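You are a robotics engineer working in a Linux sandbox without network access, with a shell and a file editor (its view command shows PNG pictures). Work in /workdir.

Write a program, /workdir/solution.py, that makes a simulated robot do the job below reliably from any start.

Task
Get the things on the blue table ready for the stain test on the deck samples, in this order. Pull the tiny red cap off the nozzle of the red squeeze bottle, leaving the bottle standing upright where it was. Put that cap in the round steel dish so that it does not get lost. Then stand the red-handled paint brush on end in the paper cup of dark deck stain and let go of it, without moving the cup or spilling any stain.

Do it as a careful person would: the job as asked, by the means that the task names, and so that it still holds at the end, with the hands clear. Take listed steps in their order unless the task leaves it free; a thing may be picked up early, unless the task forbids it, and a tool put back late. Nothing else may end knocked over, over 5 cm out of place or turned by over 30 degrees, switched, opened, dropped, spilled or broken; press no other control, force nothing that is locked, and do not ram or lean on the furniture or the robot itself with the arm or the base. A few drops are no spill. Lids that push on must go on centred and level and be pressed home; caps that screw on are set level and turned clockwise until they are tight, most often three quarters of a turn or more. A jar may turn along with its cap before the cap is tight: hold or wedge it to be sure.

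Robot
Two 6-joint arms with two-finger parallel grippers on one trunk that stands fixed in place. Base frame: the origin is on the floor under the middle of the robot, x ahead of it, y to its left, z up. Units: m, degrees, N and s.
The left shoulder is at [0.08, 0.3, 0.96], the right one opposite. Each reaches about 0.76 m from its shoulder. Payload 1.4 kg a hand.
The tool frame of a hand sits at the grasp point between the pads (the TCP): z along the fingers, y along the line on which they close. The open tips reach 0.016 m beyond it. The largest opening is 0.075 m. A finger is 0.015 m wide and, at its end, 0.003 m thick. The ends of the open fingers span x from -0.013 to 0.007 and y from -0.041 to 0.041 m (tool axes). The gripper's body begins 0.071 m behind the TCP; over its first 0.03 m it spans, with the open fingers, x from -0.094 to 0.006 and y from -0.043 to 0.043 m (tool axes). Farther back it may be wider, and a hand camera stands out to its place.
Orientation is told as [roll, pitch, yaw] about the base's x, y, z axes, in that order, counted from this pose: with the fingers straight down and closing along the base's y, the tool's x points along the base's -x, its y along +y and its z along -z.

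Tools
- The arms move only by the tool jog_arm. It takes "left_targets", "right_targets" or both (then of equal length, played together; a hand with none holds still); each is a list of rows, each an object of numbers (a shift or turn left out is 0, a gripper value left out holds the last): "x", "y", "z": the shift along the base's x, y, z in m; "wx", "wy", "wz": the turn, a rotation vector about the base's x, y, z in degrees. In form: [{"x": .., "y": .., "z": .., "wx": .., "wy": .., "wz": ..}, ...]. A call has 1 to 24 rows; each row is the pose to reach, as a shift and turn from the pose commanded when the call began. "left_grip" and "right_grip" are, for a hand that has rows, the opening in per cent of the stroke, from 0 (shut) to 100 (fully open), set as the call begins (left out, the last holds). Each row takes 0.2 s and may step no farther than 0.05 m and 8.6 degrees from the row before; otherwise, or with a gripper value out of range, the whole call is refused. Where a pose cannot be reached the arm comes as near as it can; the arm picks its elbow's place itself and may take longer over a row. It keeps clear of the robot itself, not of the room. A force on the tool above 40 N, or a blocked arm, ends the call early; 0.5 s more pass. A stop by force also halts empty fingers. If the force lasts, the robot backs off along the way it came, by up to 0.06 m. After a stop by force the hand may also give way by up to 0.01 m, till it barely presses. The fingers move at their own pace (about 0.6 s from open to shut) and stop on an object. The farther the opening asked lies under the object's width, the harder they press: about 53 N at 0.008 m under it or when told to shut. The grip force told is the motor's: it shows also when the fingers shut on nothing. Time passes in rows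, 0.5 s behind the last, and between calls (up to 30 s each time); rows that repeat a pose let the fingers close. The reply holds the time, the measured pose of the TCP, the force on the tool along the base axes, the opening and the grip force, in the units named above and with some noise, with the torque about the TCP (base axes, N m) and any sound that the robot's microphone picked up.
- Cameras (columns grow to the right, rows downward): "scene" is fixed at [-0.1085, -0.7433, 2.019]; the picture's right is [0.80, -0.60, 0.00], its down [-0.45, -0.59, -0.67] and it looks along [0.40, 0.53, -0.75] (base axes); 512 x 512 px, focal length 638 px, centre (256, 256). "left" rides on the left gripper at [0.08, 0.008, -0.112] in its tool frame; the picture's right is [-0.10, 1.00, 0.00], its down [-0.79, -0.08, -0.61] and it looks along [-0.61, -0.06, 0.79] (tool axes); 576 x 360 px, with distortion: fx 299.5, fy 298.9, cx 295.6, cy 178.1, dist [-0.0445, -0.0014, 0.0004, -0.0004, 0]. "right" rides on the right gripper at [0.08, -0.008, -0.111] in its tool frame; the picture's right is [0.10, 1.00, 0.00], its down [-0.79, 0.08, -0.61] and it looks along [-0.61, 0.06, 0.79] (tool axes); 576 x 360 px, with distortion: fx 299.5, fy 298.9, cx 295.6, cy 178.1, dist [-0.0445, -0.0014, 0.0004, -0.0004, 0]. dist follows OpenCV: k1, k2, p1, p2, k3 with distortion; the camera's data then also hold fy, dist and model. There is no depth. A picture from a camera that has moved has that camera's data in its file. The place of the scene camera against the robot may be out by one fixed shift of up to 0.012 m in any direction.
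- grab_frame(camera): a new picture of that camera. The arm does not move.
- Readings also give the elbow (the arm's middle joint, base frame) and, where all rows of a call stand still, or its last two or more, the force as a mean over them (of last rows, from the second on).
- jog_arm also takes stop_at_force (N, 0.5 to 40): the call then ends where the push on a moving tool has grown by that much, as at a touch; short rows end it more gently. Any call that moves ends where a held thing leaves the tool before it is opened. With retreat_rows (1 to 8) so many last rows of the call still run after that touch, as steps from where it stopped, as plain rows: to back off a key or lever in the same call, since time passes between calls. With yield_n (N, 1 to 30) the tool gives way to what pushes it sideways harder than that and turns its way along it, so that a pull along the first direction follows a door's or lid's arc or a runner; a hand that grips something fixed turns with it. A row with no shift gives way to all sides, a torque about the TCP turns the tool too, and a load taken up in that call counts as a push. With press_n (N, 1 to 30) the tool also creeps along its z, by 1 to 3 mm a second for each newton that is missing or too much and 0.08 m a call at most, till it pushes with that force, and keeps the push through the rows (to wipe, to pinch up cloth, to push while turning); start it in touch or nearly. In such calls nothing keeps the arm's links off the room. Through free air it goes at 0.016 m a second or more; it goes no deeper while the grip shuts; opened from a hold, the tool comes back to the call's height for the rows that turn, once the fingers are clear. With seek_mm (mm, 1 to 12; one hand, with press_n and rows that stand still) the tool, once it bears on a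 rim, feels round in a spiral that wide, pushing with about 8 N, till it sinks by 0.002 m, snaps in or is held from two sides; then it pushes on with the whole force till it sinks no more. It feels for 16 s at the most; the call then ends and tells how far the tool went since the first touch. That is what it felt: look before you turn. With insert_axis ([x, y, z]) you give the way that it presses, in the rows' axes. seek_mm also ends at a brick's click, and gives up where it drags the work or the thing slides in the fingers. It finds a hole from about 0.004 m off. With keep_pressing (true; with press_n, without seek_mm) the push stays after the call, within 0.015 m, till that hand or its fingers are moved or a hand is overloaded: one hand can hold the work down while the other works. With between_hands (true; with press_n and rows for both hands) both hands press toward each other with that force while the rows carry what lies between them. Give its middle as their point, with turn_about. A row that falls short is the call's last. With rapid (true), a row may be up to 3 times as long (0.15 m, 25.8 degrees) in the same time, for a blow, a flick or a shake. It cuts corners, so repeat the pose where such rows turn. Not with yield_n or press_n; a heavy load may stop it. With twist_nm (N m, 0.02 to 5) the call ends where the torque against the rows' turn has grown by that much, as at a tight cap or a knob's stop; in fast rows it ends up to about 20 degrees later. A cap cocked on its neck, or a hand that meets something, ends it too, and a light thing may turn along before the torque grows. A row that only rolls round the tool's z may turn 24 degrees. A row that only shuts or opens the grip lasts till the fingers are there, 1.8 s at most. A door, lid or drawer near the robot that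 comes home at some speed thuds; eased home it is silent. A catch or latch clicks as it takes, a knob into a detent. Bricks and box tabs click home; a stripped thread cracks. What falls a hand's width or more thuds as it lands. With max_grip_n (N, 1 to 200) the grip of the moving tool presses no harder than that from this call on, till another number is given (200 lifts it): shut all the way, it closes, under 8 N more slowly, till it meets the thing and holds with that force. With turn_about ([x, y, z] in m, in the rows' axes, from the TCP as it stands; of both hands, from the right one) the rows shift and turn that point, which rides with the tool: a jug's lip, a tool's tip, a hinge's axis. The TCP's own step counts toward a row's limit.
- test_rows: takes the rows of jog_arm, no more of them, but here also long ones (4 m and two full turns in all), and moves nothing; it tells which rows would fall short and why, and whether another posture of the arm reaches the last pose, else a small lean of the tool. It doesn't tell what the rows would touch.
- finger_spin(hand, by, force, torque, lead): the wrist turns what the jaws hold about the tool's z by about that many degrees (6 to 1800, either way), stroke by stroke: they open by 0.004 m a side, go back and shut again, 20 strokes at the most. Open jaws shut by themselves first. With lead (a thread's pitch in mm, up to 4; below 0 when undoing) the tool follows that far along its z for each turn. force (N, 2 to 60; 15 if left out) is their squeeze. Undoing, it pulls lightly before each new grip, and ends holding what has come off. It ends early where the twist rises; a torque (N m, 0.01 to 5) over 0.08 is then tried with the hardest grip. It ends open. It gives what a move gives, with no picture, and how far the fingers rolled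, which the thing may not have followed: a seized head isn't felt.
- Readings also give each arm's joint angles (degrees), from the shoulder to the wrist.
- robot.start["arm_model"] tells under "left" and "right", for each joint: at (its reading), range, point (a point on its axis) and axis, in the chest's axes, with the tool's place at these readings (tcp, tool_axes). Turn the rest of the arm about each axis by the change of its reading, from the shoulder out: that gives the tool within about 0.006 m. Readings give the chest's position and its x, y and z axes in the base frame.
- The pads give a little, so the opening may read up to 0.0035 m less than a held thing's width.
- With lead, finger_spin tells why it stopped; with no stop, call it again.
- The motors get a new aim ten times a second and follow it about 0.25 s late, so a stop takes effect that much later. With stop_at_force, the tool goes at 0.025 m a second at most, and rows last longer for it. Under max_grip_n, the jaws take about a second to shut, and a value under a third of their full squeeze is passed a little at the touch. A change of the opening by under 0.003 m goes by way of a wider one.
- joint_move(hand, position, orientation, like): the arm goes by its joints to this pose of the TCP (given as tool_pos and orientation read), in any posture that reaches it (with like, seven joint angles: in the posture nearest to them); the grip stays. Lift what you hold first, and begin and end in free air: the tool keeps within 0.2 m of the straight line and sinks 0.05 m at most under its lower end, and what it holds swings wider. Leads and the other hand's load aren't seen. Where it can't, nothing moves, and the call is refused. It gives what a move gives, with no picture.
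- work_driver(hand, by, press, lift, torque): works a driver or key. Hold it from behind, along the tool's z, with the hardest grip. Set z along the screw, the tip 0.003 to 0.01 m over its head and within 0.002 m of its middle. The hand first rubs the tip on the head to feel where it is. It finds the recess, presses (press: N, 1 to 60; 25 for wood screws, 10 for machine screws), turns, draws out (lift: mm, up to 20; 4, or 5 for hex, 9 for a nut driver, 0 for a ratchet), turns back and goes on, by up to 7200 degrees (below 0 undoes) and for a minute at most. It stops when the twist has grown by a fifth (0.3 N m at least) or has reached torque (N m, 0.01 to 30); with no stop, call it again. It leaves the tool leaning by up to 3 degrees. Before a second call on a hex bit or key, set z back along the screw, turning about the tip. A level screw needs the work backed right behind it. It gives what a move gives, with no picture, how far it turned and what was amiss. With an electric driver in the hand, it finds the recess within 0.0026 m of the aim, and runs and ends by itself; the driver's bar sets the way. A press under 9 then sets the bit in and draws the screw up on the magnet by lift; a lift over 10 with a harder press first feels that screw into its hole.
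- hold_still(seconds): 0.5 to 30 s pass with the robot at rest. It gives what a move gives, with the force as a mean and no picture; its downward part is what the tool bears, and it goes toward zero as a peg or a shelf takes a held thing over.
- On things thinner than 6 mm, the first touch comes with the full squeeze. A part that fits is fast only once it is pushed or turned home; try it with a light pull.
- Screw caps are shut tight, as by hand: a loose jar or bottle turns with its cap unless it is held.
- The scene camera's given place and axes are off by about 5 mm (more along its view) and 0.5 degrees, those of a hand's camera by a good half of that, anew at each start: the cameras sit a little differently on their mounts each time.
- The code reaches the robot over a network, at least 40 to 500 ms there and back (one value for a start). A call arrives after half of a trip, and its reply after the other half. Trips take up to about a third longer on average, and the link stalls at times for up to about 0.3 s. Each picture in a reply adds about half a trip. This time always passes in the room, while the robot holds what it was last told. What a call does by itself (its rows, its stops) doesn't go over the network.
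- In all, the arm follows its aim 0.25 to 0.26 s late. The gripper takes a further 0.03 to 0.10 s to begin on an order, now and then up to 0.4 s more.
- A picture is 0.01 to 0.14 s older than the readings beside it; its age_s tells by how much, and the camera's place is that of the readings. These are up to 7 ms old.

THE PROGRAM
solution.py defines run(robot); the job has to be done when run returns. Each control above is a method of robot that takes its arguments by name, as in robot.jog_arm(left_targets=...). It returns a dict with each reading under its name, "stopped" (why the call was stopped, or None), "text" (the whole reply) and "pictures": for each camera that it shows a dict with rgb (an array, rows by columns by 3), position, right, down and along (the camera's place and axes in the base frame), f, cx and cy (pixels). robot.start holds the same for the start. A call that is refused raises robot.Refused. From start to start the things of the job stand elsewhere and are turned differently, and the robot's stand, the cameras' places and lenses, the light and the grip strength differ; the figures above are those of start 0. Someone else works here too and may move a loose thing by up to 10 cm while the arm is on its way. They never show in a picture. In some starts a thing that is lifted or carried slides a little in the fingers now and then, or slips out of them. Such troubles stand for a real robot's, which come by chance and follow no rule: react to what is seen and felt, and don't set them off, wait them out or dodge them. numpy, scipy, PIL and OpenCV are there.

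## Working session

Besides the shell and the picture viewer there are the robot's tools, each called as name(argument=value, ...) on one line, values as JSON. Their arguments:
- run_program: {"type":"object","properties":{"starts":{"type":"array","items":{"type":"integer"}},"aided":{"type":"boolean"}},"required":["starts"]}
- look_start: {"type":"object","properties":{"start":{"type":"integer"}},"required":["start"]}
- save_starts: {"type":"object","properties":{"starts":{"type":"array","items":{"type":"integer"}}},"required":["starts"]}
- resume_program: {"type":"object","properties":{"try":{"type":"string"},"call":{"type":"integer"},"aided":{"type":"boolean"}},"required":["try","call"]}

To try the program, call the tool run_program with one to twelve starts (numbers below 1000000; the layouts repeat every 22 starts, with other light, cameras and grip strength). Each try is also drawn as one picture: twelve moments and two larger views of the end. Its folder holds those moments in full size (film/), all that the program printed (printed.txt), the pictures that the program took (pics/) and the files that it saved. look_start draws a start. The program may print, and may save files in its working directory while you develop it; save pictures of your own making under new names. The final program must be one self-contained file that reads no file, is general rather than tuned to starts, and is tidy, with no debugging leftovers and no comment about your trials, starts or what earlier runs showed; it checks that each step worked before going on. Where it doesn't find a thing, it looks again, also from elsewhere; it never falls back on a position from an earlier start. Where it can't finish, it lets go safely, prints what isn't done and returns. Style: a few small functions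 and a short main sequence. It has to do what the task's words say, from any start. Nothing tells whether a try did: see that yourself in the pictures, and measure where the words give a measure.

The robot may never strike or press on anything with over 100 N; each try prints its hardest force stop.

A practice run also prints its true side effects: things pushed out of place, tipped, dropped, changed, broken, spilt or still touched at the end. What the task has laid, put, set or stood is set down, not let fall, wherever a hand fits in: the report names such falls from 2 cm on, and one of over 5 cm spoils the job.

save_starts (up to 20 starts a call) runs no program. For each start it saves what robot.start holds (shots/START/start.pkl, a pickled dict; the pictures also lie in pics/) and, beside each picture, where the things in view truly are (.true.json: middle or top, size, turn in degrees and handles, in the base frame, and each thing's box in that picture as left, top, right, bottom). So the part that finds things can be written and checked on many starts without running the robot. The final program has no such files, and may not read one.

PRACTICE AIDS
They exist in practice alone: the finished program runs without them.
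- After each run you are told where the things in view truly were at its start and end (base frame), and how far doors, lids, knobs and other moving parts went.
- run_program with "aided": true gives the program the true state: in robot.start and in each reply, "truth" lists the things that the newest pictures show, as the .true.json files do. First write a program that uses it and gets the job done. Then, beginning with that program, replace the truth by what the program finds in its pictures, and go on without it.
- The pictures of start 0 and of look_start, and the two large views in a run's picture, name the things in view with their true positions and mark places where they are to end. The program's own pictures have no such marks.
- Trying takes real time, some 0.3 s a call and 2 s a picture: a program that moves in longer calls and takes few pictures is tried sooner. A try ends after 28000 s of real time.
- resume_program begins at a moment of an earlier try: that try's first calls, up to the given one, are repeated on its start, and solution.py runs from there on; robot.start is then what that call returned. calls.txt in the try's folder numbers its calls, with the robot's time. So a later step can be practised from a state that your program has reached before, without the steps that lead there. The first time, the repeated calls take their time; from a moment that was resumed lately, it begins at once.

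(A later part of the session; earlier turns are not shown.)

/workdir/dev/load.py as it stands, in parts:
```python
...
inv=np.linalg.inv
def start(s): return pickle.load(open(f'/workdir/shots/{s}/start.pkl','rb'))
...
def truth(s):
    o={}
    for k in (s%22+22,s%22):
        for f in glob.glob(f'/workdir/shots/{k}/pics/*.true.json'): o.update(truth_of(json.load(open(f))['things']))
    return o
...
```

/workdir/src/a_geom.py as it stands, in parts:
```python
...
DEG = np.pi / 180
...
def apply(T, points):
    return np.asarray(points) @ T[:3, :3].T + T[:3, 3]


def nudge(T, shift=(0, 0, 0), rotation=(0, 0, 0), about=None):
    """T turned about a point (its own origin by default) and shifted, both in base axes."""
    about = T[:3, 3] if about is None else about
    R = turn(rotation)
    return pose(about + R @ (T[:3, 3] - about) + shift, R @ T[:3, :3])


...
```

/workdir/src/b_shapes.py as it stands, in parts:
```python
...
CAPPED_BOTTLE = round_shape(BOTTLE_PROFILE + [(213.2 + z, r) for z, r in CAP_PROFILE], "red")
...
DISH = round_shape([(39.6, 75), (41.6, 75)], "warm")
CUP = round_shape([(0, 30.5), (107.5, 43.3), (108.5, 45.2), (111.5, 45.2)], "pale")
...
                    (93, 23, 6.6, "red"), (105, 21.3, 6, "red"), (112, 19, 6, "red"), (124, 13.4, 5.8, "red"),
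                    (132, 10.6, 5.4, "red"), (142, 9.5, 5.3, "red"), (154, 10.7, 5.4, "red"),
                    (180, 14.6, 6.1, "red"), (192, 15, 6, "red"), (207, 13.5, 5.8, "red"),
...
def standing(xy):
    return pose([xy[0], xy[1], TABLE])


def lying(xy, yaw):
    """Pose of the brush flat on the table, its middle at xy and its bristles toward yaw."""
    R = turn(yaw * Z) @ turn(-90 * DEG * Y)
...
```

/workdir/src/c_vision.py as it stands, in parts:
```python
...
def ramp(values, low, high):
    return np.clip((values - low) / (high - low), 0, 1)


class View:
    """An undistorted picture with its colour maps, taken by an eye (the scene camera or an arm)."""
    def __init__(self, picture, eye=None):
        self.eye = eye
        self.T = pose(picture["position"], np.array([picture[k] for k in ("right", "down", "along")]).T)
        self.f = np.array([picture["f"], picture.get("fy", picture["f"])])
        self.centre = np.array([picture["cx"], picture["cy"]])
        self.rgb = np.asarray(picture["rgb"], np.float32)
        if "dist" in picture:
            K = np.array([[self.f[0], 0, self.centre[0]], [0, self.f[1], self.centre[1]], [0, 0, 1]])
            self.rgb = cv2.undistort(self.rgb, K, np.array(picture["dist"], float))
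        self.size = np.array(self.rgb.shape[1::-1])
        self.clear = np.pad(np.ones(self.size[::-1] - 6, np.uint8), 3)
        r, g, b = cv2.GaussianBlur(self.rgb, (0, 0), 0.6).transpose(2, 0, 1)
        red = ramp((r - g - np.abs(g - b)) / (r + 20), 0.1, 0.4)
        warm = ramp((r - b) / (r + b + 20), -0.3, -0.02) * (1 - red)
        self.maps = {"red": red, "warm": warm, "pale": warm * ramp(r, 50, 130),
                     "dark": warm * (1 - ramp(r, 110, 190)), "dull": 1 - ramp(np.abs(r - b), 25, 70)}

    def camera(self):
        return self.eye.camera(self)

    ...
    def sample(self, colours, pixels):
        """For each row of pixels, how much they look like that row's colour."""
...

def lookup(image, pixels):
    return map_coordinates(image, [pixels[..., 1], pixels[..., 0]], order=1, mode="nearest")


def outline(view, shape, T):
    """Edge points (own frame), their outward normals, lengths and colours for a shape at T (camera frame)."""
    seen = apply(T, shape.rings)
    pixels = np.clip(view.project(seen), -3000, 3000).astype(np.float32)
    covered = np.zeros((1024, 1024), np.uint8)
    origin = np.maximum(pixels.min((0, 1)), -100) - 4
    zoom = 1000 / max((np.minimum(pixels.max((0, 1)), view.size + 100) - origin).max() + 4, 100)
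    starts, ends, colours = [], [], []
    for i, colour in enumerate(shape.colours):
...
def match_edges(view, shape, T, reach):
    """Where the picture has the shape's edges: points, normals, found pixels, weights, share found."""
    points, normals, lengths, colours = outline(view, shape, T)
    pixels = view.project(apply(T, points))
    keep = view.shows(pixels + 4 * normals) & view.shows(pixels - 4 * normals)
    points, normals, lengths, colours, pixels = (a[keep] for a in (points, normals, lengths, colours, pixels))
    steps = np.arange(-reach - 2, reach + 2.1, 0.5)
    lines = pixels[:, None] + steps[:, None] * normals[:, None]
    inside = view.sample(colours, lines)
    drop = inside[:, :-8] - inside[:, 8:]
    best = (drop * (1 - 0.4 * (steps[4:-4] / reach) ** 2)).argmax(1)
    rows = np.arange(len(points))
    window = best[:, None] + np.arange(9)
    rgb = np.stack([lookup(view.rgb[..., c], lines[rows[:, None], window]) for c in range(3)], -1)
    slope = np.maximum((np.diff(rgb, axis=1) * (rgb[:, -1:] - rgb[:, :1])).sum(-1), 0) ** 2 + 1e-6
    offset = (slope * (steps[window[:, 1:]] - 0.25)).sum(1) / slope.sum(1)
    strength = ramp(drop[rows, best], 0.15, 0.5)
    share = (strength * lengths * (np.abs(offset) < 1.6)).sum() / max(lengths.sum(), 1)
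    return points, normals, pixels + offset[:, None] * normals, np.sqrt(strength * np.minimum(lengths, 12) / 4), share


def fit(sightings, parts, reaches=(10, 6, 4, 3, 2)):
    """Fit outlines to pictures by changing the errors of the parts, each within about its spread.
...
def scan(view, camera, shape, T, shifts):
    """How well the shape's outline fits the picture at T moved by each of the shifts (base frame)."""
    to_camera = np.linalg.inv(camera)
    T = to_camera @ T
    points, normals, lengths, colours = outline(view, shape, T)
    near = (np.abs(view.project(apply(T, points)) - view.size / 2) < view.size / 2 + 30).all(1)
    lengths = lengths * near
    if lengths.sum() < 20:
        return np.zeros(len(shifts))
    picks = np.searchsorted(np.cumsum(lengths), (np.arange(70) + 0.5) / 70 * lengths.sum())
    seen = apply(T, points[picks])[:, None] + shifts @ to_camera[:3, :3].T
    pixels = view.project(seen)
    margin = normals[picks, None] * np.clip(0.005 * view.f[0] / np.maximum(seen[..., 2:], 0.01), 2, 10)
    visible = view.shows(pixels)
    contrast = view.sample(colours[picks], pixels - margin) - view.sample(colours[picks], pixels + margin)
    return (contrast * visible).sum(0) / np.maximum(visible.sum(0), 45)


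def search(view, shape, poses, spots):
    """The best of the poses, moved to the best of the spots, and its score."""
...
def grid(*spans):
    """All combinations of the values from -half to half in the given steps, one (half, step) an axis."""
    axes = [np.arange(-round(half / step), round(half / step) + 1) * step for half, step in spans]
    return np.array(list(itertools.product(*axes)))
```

View /workdir/dev/s.jpg

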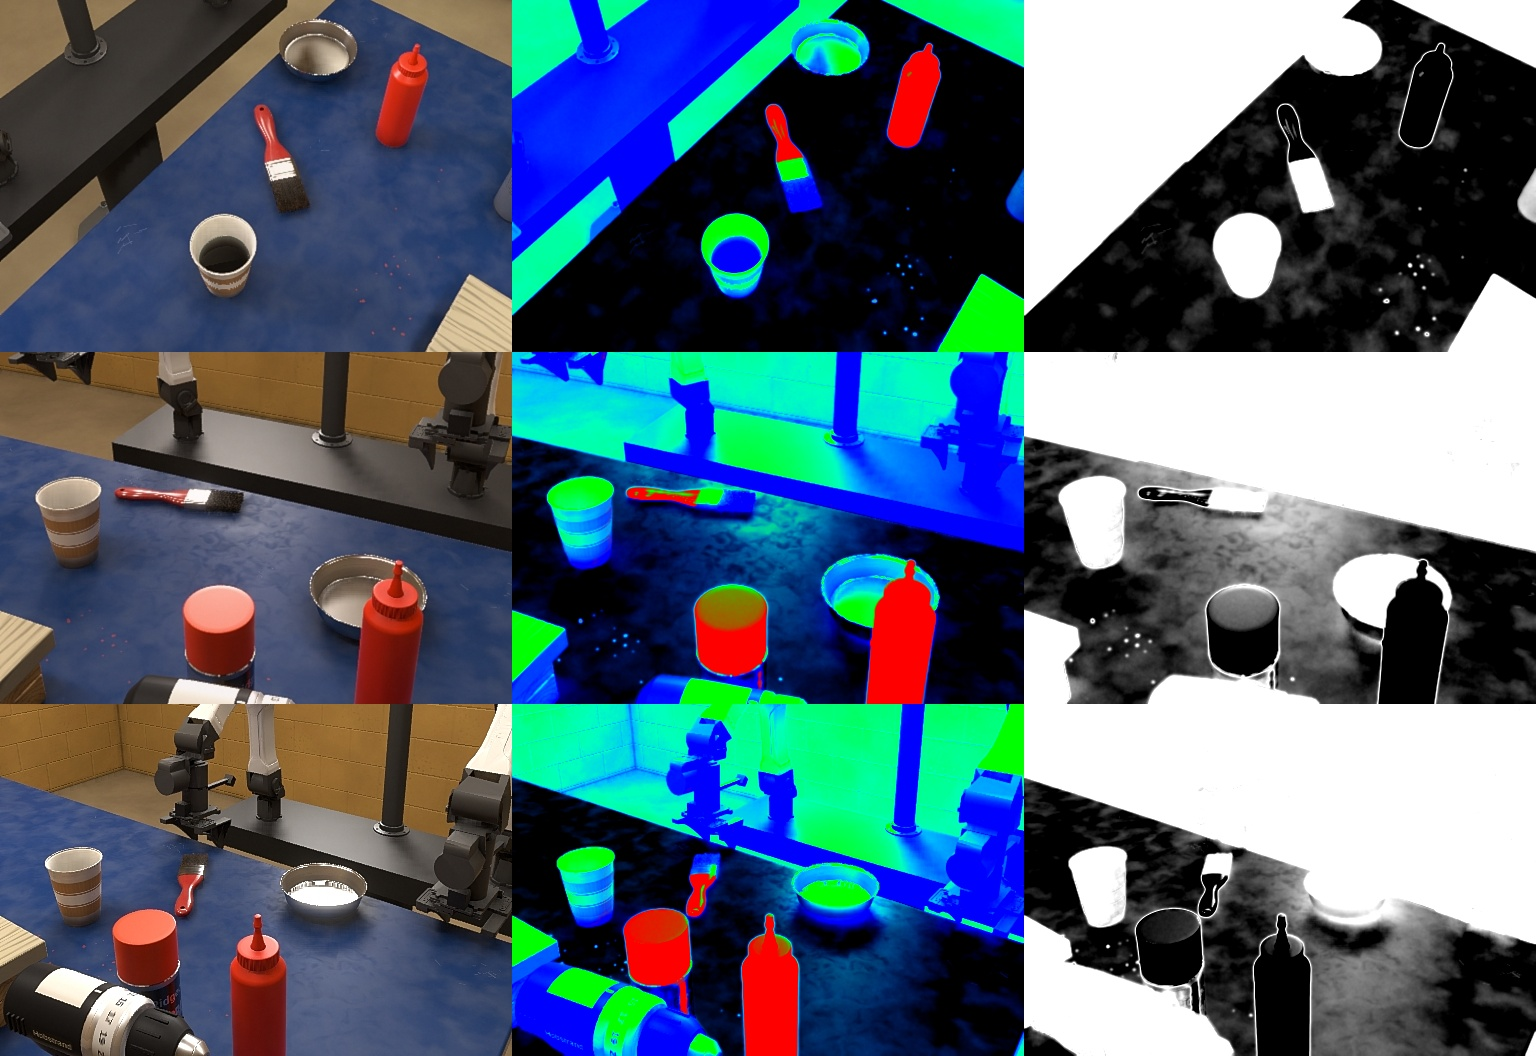

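```bash
cd /workdir; python3 - <<'E'
s=open('src/c_vision.py').read()
a=s.index('        r, g, b = cv2.Gauss'); b=s.index('    def camera(self)')
s=s[:a]+'''        smooth = cv2.GaussianBlur(self.rgb, (0, 0), 0.6)
        self.tone = np.sqrt(smooth / 255)
        r, g, b = smooth.transpose(2, 0, 1)
        red = ramp((r - g - np.abs(g - b)) / (r + 20), 0.1, 0.4)
        warm = ramp((r - b) / (r + b + 20), -0.25, 0) * (1 - red)
        self.maps = {"red": red, "warm": warm, "dark": warm * (1 - ramp(r, 110, 190)),
                     "dull": 1 - ramp(np.abs(r - b), 25, 70)}

'''+s[b:]
a=s.index('def lookup'); b=s.index('def outline')
s=s[:a].rstrip('\n')+'''

    def edge(self, colours, inner, outer):
        """How much these pairs of pixels look like the inside and outside of a thing of that colour."""
        step = np.linalg.norm(lookup(self.tone, inner) - lookup(self.tone, outer), axis=-1)
        return self.sample(colours, inner) * (1 - 0.6 * self.sample(colours, outer)) * step / (step + 0.08) * 1.3


def lookup(image, pixels):
    if not pixels.size:
        return np.zeros(pixels.shape[:-1] + image.shape[2:])
    return cv2.remap(image, pixels.astype(np.float32), None, cv2.INTER_LINEAR, borderMode=cv2.BORDER_REPLICATE)


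'''+s[b:]
s=s.replace('''    inside = view.sample(colours, lines)
    drop = inside[:, :-8] - inside[:, 8:]
''','''    drop = view.edge(colours, lines[:, :-8], lines[:, 8:])
''')
s=s.replace("rgb = np.stack([lookup(view.rgb[..., c], lines[rows[:, None], window]) for c in range(3)], -1)","rgb = lookup(view.rgb, lines[rows[:, None], window])")
s=s.replace("ramp(drop[rows, best], 0.15, 0.5)","ramp(drop[rows, best], 0.2, 0.5)")
s=s.replace('''    lengths = lengths * near
''','''    enough = min(0.7 * lengths.sum(), 350)
    lengths = lengths * near
''')
s=s.replace('''    contrast = view.sample(colours[picks], pixels - margin) - view.sample(colours[picks], pixels + margin)
    return (contrast * visible).sum(0) / np.maximum(visible.sum(0), 45)''','''    edges = view.edge(colours[picks], pixels - margin, pixels + margin)
    return (edges * visible).sum(0) / np.maximum(visible.sum(0), 70 * enough / lengths.sum())''')
s=s.replace("0.005 * view.f[0]","0.004 * view.f[0]")
open('src/c_vision.py','w').write(s)
E
sed -i 's/"pale")/"warm")/' src/b_shapes.py; sed -i '/map_coordinates/d' src/a_geom.py
cat > dev/t11.py <<'E'
exec(open('/workdir/dev/load.py').read())
class Eye:
    def camera(s,v): return v.T
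class P:
    def __init__(s,sp): s.error=np.zeros(6); s.spread=sp
SH=dict(bottle=CAPPED_BOTTLE,dish=DISH,cup=CUP,brush=BRUSH)
spots=grid((.33,.006),(.55,.006),(0,1))+[.58,-.08,0]
def ref(v,k,T):
    if T is None: return 0
    p=P([.01,.01,.008,0,0,.1*(k=='brush')])
    return fit(lambda:[(v,SH[k],inv(v.T)@nudge(T,p.error[:3],p.error[3:]))],[p],(5,3,2))[0]
for s in range(40):
    if s==9: continue
    v=View(start(s)['pictures']['scene'],Eye()); tr=truth(s); o=f'{s:2d} ';t=time.time()
    for k in tr:
        poses=[lying((0,0),a*DEG) for a in range(0,360,10)] if k=='brush' else [standing((0,0))]
        near=np.linalg.norm(spots[:,:2]-apply(tr[k],[0,0,.111*(k=='brush')])[:2],axis=1)<.06
        sc,T=search(v,SH[k],poses,spots[near])
        sc2,T2=search(v,SH[k],poses,spots[~near])
        o+=f"{k[:3]} {sc:.2f}/{sc2:.2f} {ref(v,k,T):.2f}/{ref(v,k,T2):.2f} | "
    print(o,round(time.time()-t,1))
E
python3 dev/t11.py
```

```text
 0 bot 0.99/0.61 0.99/0.76 | dis 1.04/0.39 1.00/0.34 | bru 0.90/0.47 0.92/0.41 | cup 1.08/0.45 1.00/0.27 |  2.0
 1 bot 1.05/0.41 1.00/0.52 | dis 0.75/0.33 0.88/0.17 | bru 0.72/0.37 0.97/0.35 | cup 1.00/0.44 1.00/0.39 |  1.9
 2 bot 1.02/0.55 1.00/1.00 | dis 0.89/0.36 1.00/0.44 | bru 0.91/0.36 0.95/0.43 | cup 0.87/0.41 1.00/0.25 |  1.9
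 3 bot 1.09/0.54 1.00/0.47 | dis 1.05/0.43 1.00/0.31 | bru 0.83/0.44 0.94/0.43 | cup 1.08/0.53 1.00/0.34 |  2.2
 4 bot 1.04/0.55 1.00/0.72 | dis 0.78/0.42 0.96/0.34 | bru 0.75/0.40 0.96/0.34 | cup 0.99/0.50 1.00/0.43 |  3.0
 5 bot 1.08/0.35 1.00/0.49 | dis 0.99/0.32 1.00/0.33 | bru 0.90/0.36 0.98/0.34 | cup 0.90/0.42 0.99/0.26 |  1.7
 6 bot 1.06/0.45 1.00/0.67 | dis 0.96/0.41 1.00/0.30 | bru 0.92/0.38 0.93/0.42 | cup 0.81/0.42 1.00/0.26 |  3.3
 7 bot 1.10/0.43 1.00/0.54 | dis 0.81/0.50 0.91/0.46 | bru 0.89/0.49 0.94/0.43 | cup 0.91/0.45 1.00/0.43 |  2.5
 8 bot 0.90/0.41 1.00/0.96 | dis 0.83/0.34 0.89/0.18 | bru 0.86/0.34 0.86/0.40 | cup 0.99/0.69 1.00/0.59 |  1.9
10 bot 1.09/0.52 1.00/0.35 | dis 0.71/0.44 0.75/0.37 | bru 0.61/0.39 0.92/0.30 | cup 0.90/0.38 1.00/0.32 |  3.8
11 bot 1.06/0.48 1.00/0.48 | dis 0.49/0.43 0.89/0.37 | bru 0.65/0.39 0.96/0.37 | cup 0.97/0.40 1.00/0.34 |  4.2
12 bot 0.96/0.47 1.00/0.88 | dis 0.99/0.45 1.00/0.38 | bru 0.89/0.39 0.96/0.28 | cup 0.94/0.62 1.00/0.52 |  2.4
13 bot 1.12/0.38 1.00/0.75 | dis 0.88/0.37 0.95/0.34 | bru 0.69/0.45 0.99/0.41 | cup 1.03/0.41 1.00/0.29 |  2.6
14 bot 1.08/0.48 1.00/0.49 | dis 0.98/0.42 1.00/0.36 | bru 0.71/0.36 0.97/0.40 | cup 1.00/0.45 1.00/0.31 |  1.5
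15 bot 1.09/0.41 1.00/0.54 | dis 0.87/0.35 0.88/0.26 | bru 0.97/0.38 0.97/0.37 |  2.1
16 bot 1.12/0.40 1.00/0.54 | dis 0.96/0.38 0.94/0.29 | bru 0.62/0.35 0.94/0.38 | cup 1.09/0.33 1.00/0.24 |  2.2
17 bot 1.06/0.50 1.00/0.48 | dis 0.58/0.50 0.66/0.49 | bru 0.51/0.41 0.58/0.44 | cup 0.95/0.50 0.99/0.42 |  2.8
18 bot 1.01/0.56 0.92/0.46 | dis 0.82/0.41 0.95/0.39 | bru 0.72/0.40 0.96/0.27 | cup 0.97/0.32 1.00/0.24 |  2.8
19 bot 1.11/0.47 1.00/0.64 | dis 1.04/0.42 1.00/0.34 | bru 0.63/0.34 0.90/0.28 | cup 0.95/0.42 1.00/0.24 |  2.2
20 bot 0.90/0.50 0.80/0.43 | dis 0.67/0.46 0.99/0.48 | bru 0.51/0.40 0.64/0.28 | cup 0.83/0.45 1.00/0.60 |  3.9
21 bot 0.99/0.44 1.00/0.33 | dis 0.91/0.39 1.00/0.36 | bru 0.83/0.43 0.99/0.44 | cup 0.92/0.70 1.00/0.70 |  2.8
22 bot 1.00/0.67 0.99/0.88 | dis 0.94/0.44 1.00/0.40 | bru 0.88/0.49 0.92/0.48 | cup 1.05/0.42 1.00/0.32 |  2.1
23 bot 1.09/0.53 1.00/0.53 | dis 0.96/0.39 1.00/0.27 | bru 0.89/0.49 0.91/0.46 | cup 0.98/0.42 1.00/0.32 |  2.2
24 bot 0.96/0.42 1.00/0.38 | dis 0.74/0.39 0.92/0.50 | bru 0.95/0.39 0.93/0.43 | cup 0.98/0.51 1.00/0.48 |  2.4
25 bot 1.08/0.54 1.00/0.65 | dis 1.02/0.40 1.00/0.39 | bru 0.70/0.40 0.96/0.46 | cup 1.09/0.48 1.00/0.38 |  3.7
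26 bot 1.08/0.42 1.00/0.50 | dis 0.86/0.41 0.88/0.38 | bru 0.85/0.35 0.96/0.34 | cup 1.09/0.39 1.00/0.28 |  2.1
27 bot 1.07/0.40 1.00/0.41 | dis 1.09/0.48 1.00/0.46 | bru 0.79/0.37 0.90/0.34 | cup 1.10/0.54 1.00/0.49 |  2.4
28 bot 0.99/0.56 1.00/0.89 | dis 0.96/0.43 1.00/0.34 | bru 0.92/0.42 0.94/0.36 | cup 0.98/0.48 1.00/0.32 |  1.8
29 bot 1.05/0.35 1.00/0.53 | dis 0.83/0.33 0.90/0.22 | bru 0.75/0.30 0.93/0.18 | cup 1.03/0.48 1.00/0.27 |  1.5
30 bot 1.10/0.61 1.00/1.00 | dis 0.97/0.42 1.00/0.45 | bru 0.72/0.37 0.71/0.36 | cup 1.03/0.45 1.00/0.32 |  1.9
31 bot 1.07/0.43 1.00/0.50 | dis 0.79/0.36 0.93/0.27 | bru 0.73/0.38 0.91/0.40 | cup 1.03/0.41 1.00/0.39 |  3.2
32 bot 0.96/0.41 0.93/0.73 | dis 0.90/0.42 1.00/0.45 | bru 0.75/0.38 0.92/0.43 | cup 0.94/0.41 1.00/0.37 |  2.2
33 bot 1.08/0.59 1.00/0.61 | dis 0.47/0.45 0.88/0.42 | bru 0.71/0.43 0.97/0.31 | cup 0.86/0.40 0.96/0.97 |  4.2
34 bot 1.07/0.51 1.00/0.70 | dis 0.98/0.39 1.00/0.35 | bru 0.95/0.42 0.98/0.41 | cup 1.08/0.42 1.00/0.25 |  1.9
35 bot 1.09/0.57 1.00/1.00 | dis 0.98/0.46 1.00/0.37 | bru 0.57/0.37 0.89/0.39 | cup 1.00/0.45 1.00/0.34 |  2.1
36 bot 1.08/0.38 1.00/0.33 | dis 0.98/0.44 1.00/0.38 | bru 0.57/0.36 0.86/0.37 | cup 0.99/0.60 1.00/0.45 |  2.1
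37 bot 1.08/0.48 1.00/0.72 | dis 1.02/0.43 1.00/0.45 | bru 0.91/0.39 0.94/0.44 |  1.7
38 bot 1.08/0.24 1.00/0.18 | dis 0.86/0.34 0.89/0.25 | bru 0.65/0.33 0.95/0.25 | cup 0.97/0.39 1.00/0.27 |  1.8
39 bot 1.02/0.40 1.00/0.47 | dis 0.95/0.34 1.00/0.31 | bru 0.70/0.35 0.94/0.34 | cup 1.00/0.62 1.00/0.78 |  2.6
```

```bash
cd /workdir; ls; ls src dev runs; cat src/a_geom.py src/b_shapes.py
```

```text
dev
pics
runs
shots
solution.py
src
start0
dev:
cam.py
e1.py
e2.py
e3.py
exp_lib.py
hand.pkl
kin.py
load.py
ls.py
m0.jpg
m1.jpg
m2.jpg
m3.jpg
m4.jpg
mk.sh
s.jpg
s.png
sheet.py
t1.py
t10.py
t11.py
t12.py
t2.py
t3.py
t4.py
t5.py
t6.py
t7.py
t8.py
t9.py

runs:
003_start11
004_start1
005_start1
006_start0
006_start7
006_start8
007_start1

src:
a_geom.py
b_shapes.py
c_vision.py
"""Uncap the squeeze bottle, put the cap in the dish, stand the brush in the cup of stain.

The arms' readings are off by several degrees, so every grasp and every placement is steered by
fitting the outlines of the known things to the camera pictures. Poses are 4x4 matrices.
"""
import itertools

import cv2
import numpy as np
from scipy.optimize import least_squares

TABLE = 0.9
X, Y, Z = np.eye(3)
DEG = np.pi / 180


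class Trouble(Exception):
    """A step cannot be finished."""


# ---------------------------------------------------------------- geometry

def turn(vector):
    return cv2.Rodrigues(np.asarray(vector, float))[0]


def turn_vector(R):
    return cv2.Rodrigues(np.ascontiguousarray(R))[0].ravel()


def pose(p=(0, 0, 0), R=np.eye(3)):
    T = np.eye(4)
    T[:3, :3], T[:3, 3] = R, p
    return T


def apply(T, points):
    return np.asarray(points) @ T[:3, :3].T + T[:3, 3]


def nudge(T, shift=(0, 0, 0), rotation=(0, 0, 0), about=None):
    """T turned about a point (its own origin by default) and shifted, both in base axes."""
    about = T[:3, 3] if about is None else about
    R = turn(rotation)
    return pose(about + R @ (T[:3, 3] - about) + shift, R @ T[:3, :3])


def unit(v):
    return v / np.maximum(np.linalg.norm(v, axis=-1, keepdims=True), 1e-9)


def heading(v):
    return np.arctan2(v[1], v[0])


def aim(yaw, pitch):
    """Tool axes with the fingers raised from straight down by pitch, toward the heading yaw."""
    return turn(yaw * Z) @ turn(-pitch * Y) @ np.diag([-1.0, 1, -1])


# ---------------------------------------------------------------- the things

class Shape:
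    """Rings of points stacked along z (m), the colour of each stretch, and a ring where the colour changes."""

    def __init__(self, rings, colours, seam=None):
        fine, self.colours = [rings[0]], []
        for low, high, colour in zip(rings, rings[1:], colours):
            steps = int(abs(high[0, 2] - low[0, 2]) / 0.008) + 1
            fine += list(np.linspace(low, high, steps + 1)[1:])
            self.colours += [colour] * steps
        self.rings = np.array(fine)
        self.seam = seam and self.colours.index(seam)


def oval_shape(rows, squareness=2, seam=None):
    """Rows of z, half width (y) and half thickness (x) in mm, and the colour from there on."""
    angle = np.arange(40) * np.pi / 20
    c, s = (np.sign(v) * np.abs(v) ** (2 / squareness) for v in (np.cos(angle), np.sin(angle)))
    rings = [np.stack([thick * c, wide * s, z + 0 * c], -1) / 1000 for z, wide, thick, _ in rows]
    return Shape(rings, [row[3] for row in rows], seam)


def round_shape(profile, colour):
    return oval_shape([(z, r, r, colour) for z, r in profile])


def finger_shape(side):
    sections = [(16, 5.8, -7, 2.8), (-15.4, 9, -28.9, 5.7), (-45, 9, -47.8, 18)]
    rings = [np.array([[low, 0, z], [high, 0, z], [low, side * thick, z], [high, side * 2.8, z]]) / 1000
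             for z, low, high, thick in sections]
    return Shape(rings, ["dull"] * 2)


FINGERS = {side: finger_shape(side) for side in (-1, 1)}
BOTTLE_PROFILE = [(0, 24.5), (4, 28.5), (162, 28.5), (165.6, 28.1), (171, 23.8), (174, 20), (174.1, 21.5),
                  (188.5, 21.3), (189.5, 20.7), (189.6, 7.2), (213.1, 2.4)]
CAP_PROFILE = [(0, 4.3), (1.9, 4.3), (2, 4), (11.4, 3.2)]
BOTTLE = round_shape(BOTTLE_PROFILE, "red")
CAPPED_BOTTLE = round_shape(BOTTLE_PROFILE + [(213.2 + z, r) for z, r in CAP_PROFILE], "red")
CAP = round_shape(CAP_PROFILE, "red")
DISH = round_shape([(39.6, 75), (41.6, 75)], "warm")
CUP = round_shape([(0, 30.5), (107.5, 43.3), (108.5, 45.2), (111.5, 45.2)], "warm")
BRUSH = oval_shape([(0, 25, 5, "dark"), (5, 26.5, 7.5, "dark"), (58, 26, 9, "warm"), (92.6, 25.9, 8, "red"),
                    (93, 23, 6.6, "red"), (105, 21.3, 6, "red"), (112, 19, 6, "red"), (124, 13.4, 5.8, "red"),
                    (132, 10.6, 5.4, "red"), (142, 9.5, 5.3, "red"), (154, 10.7, 5.4, "red"),
                    (180, 14.6, 6.1, "red"), (192, 15, 6, "red"), (207, 13.5, 5.8, "red"),
                    (214, 11.6, 5.4, "red"), (219, 7.2, 4.1, "red"), (222, 1.4, 1.7, "red")], 3, seam="red")


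def standing(xy):
    return pose([xy[0], xy[1], TABLE])


def lying(xy, yaw):
    """Pose of the brush flat on the table, its middle at xy and its bristles toward yaw."""
    R = turn(yaw * Z) @ turn(-90 * DEG * Y)
    return pose(np.array([xy[0], xy[1], TABLE + 0.008]) - 0.111 * R[:, 2], R)
```

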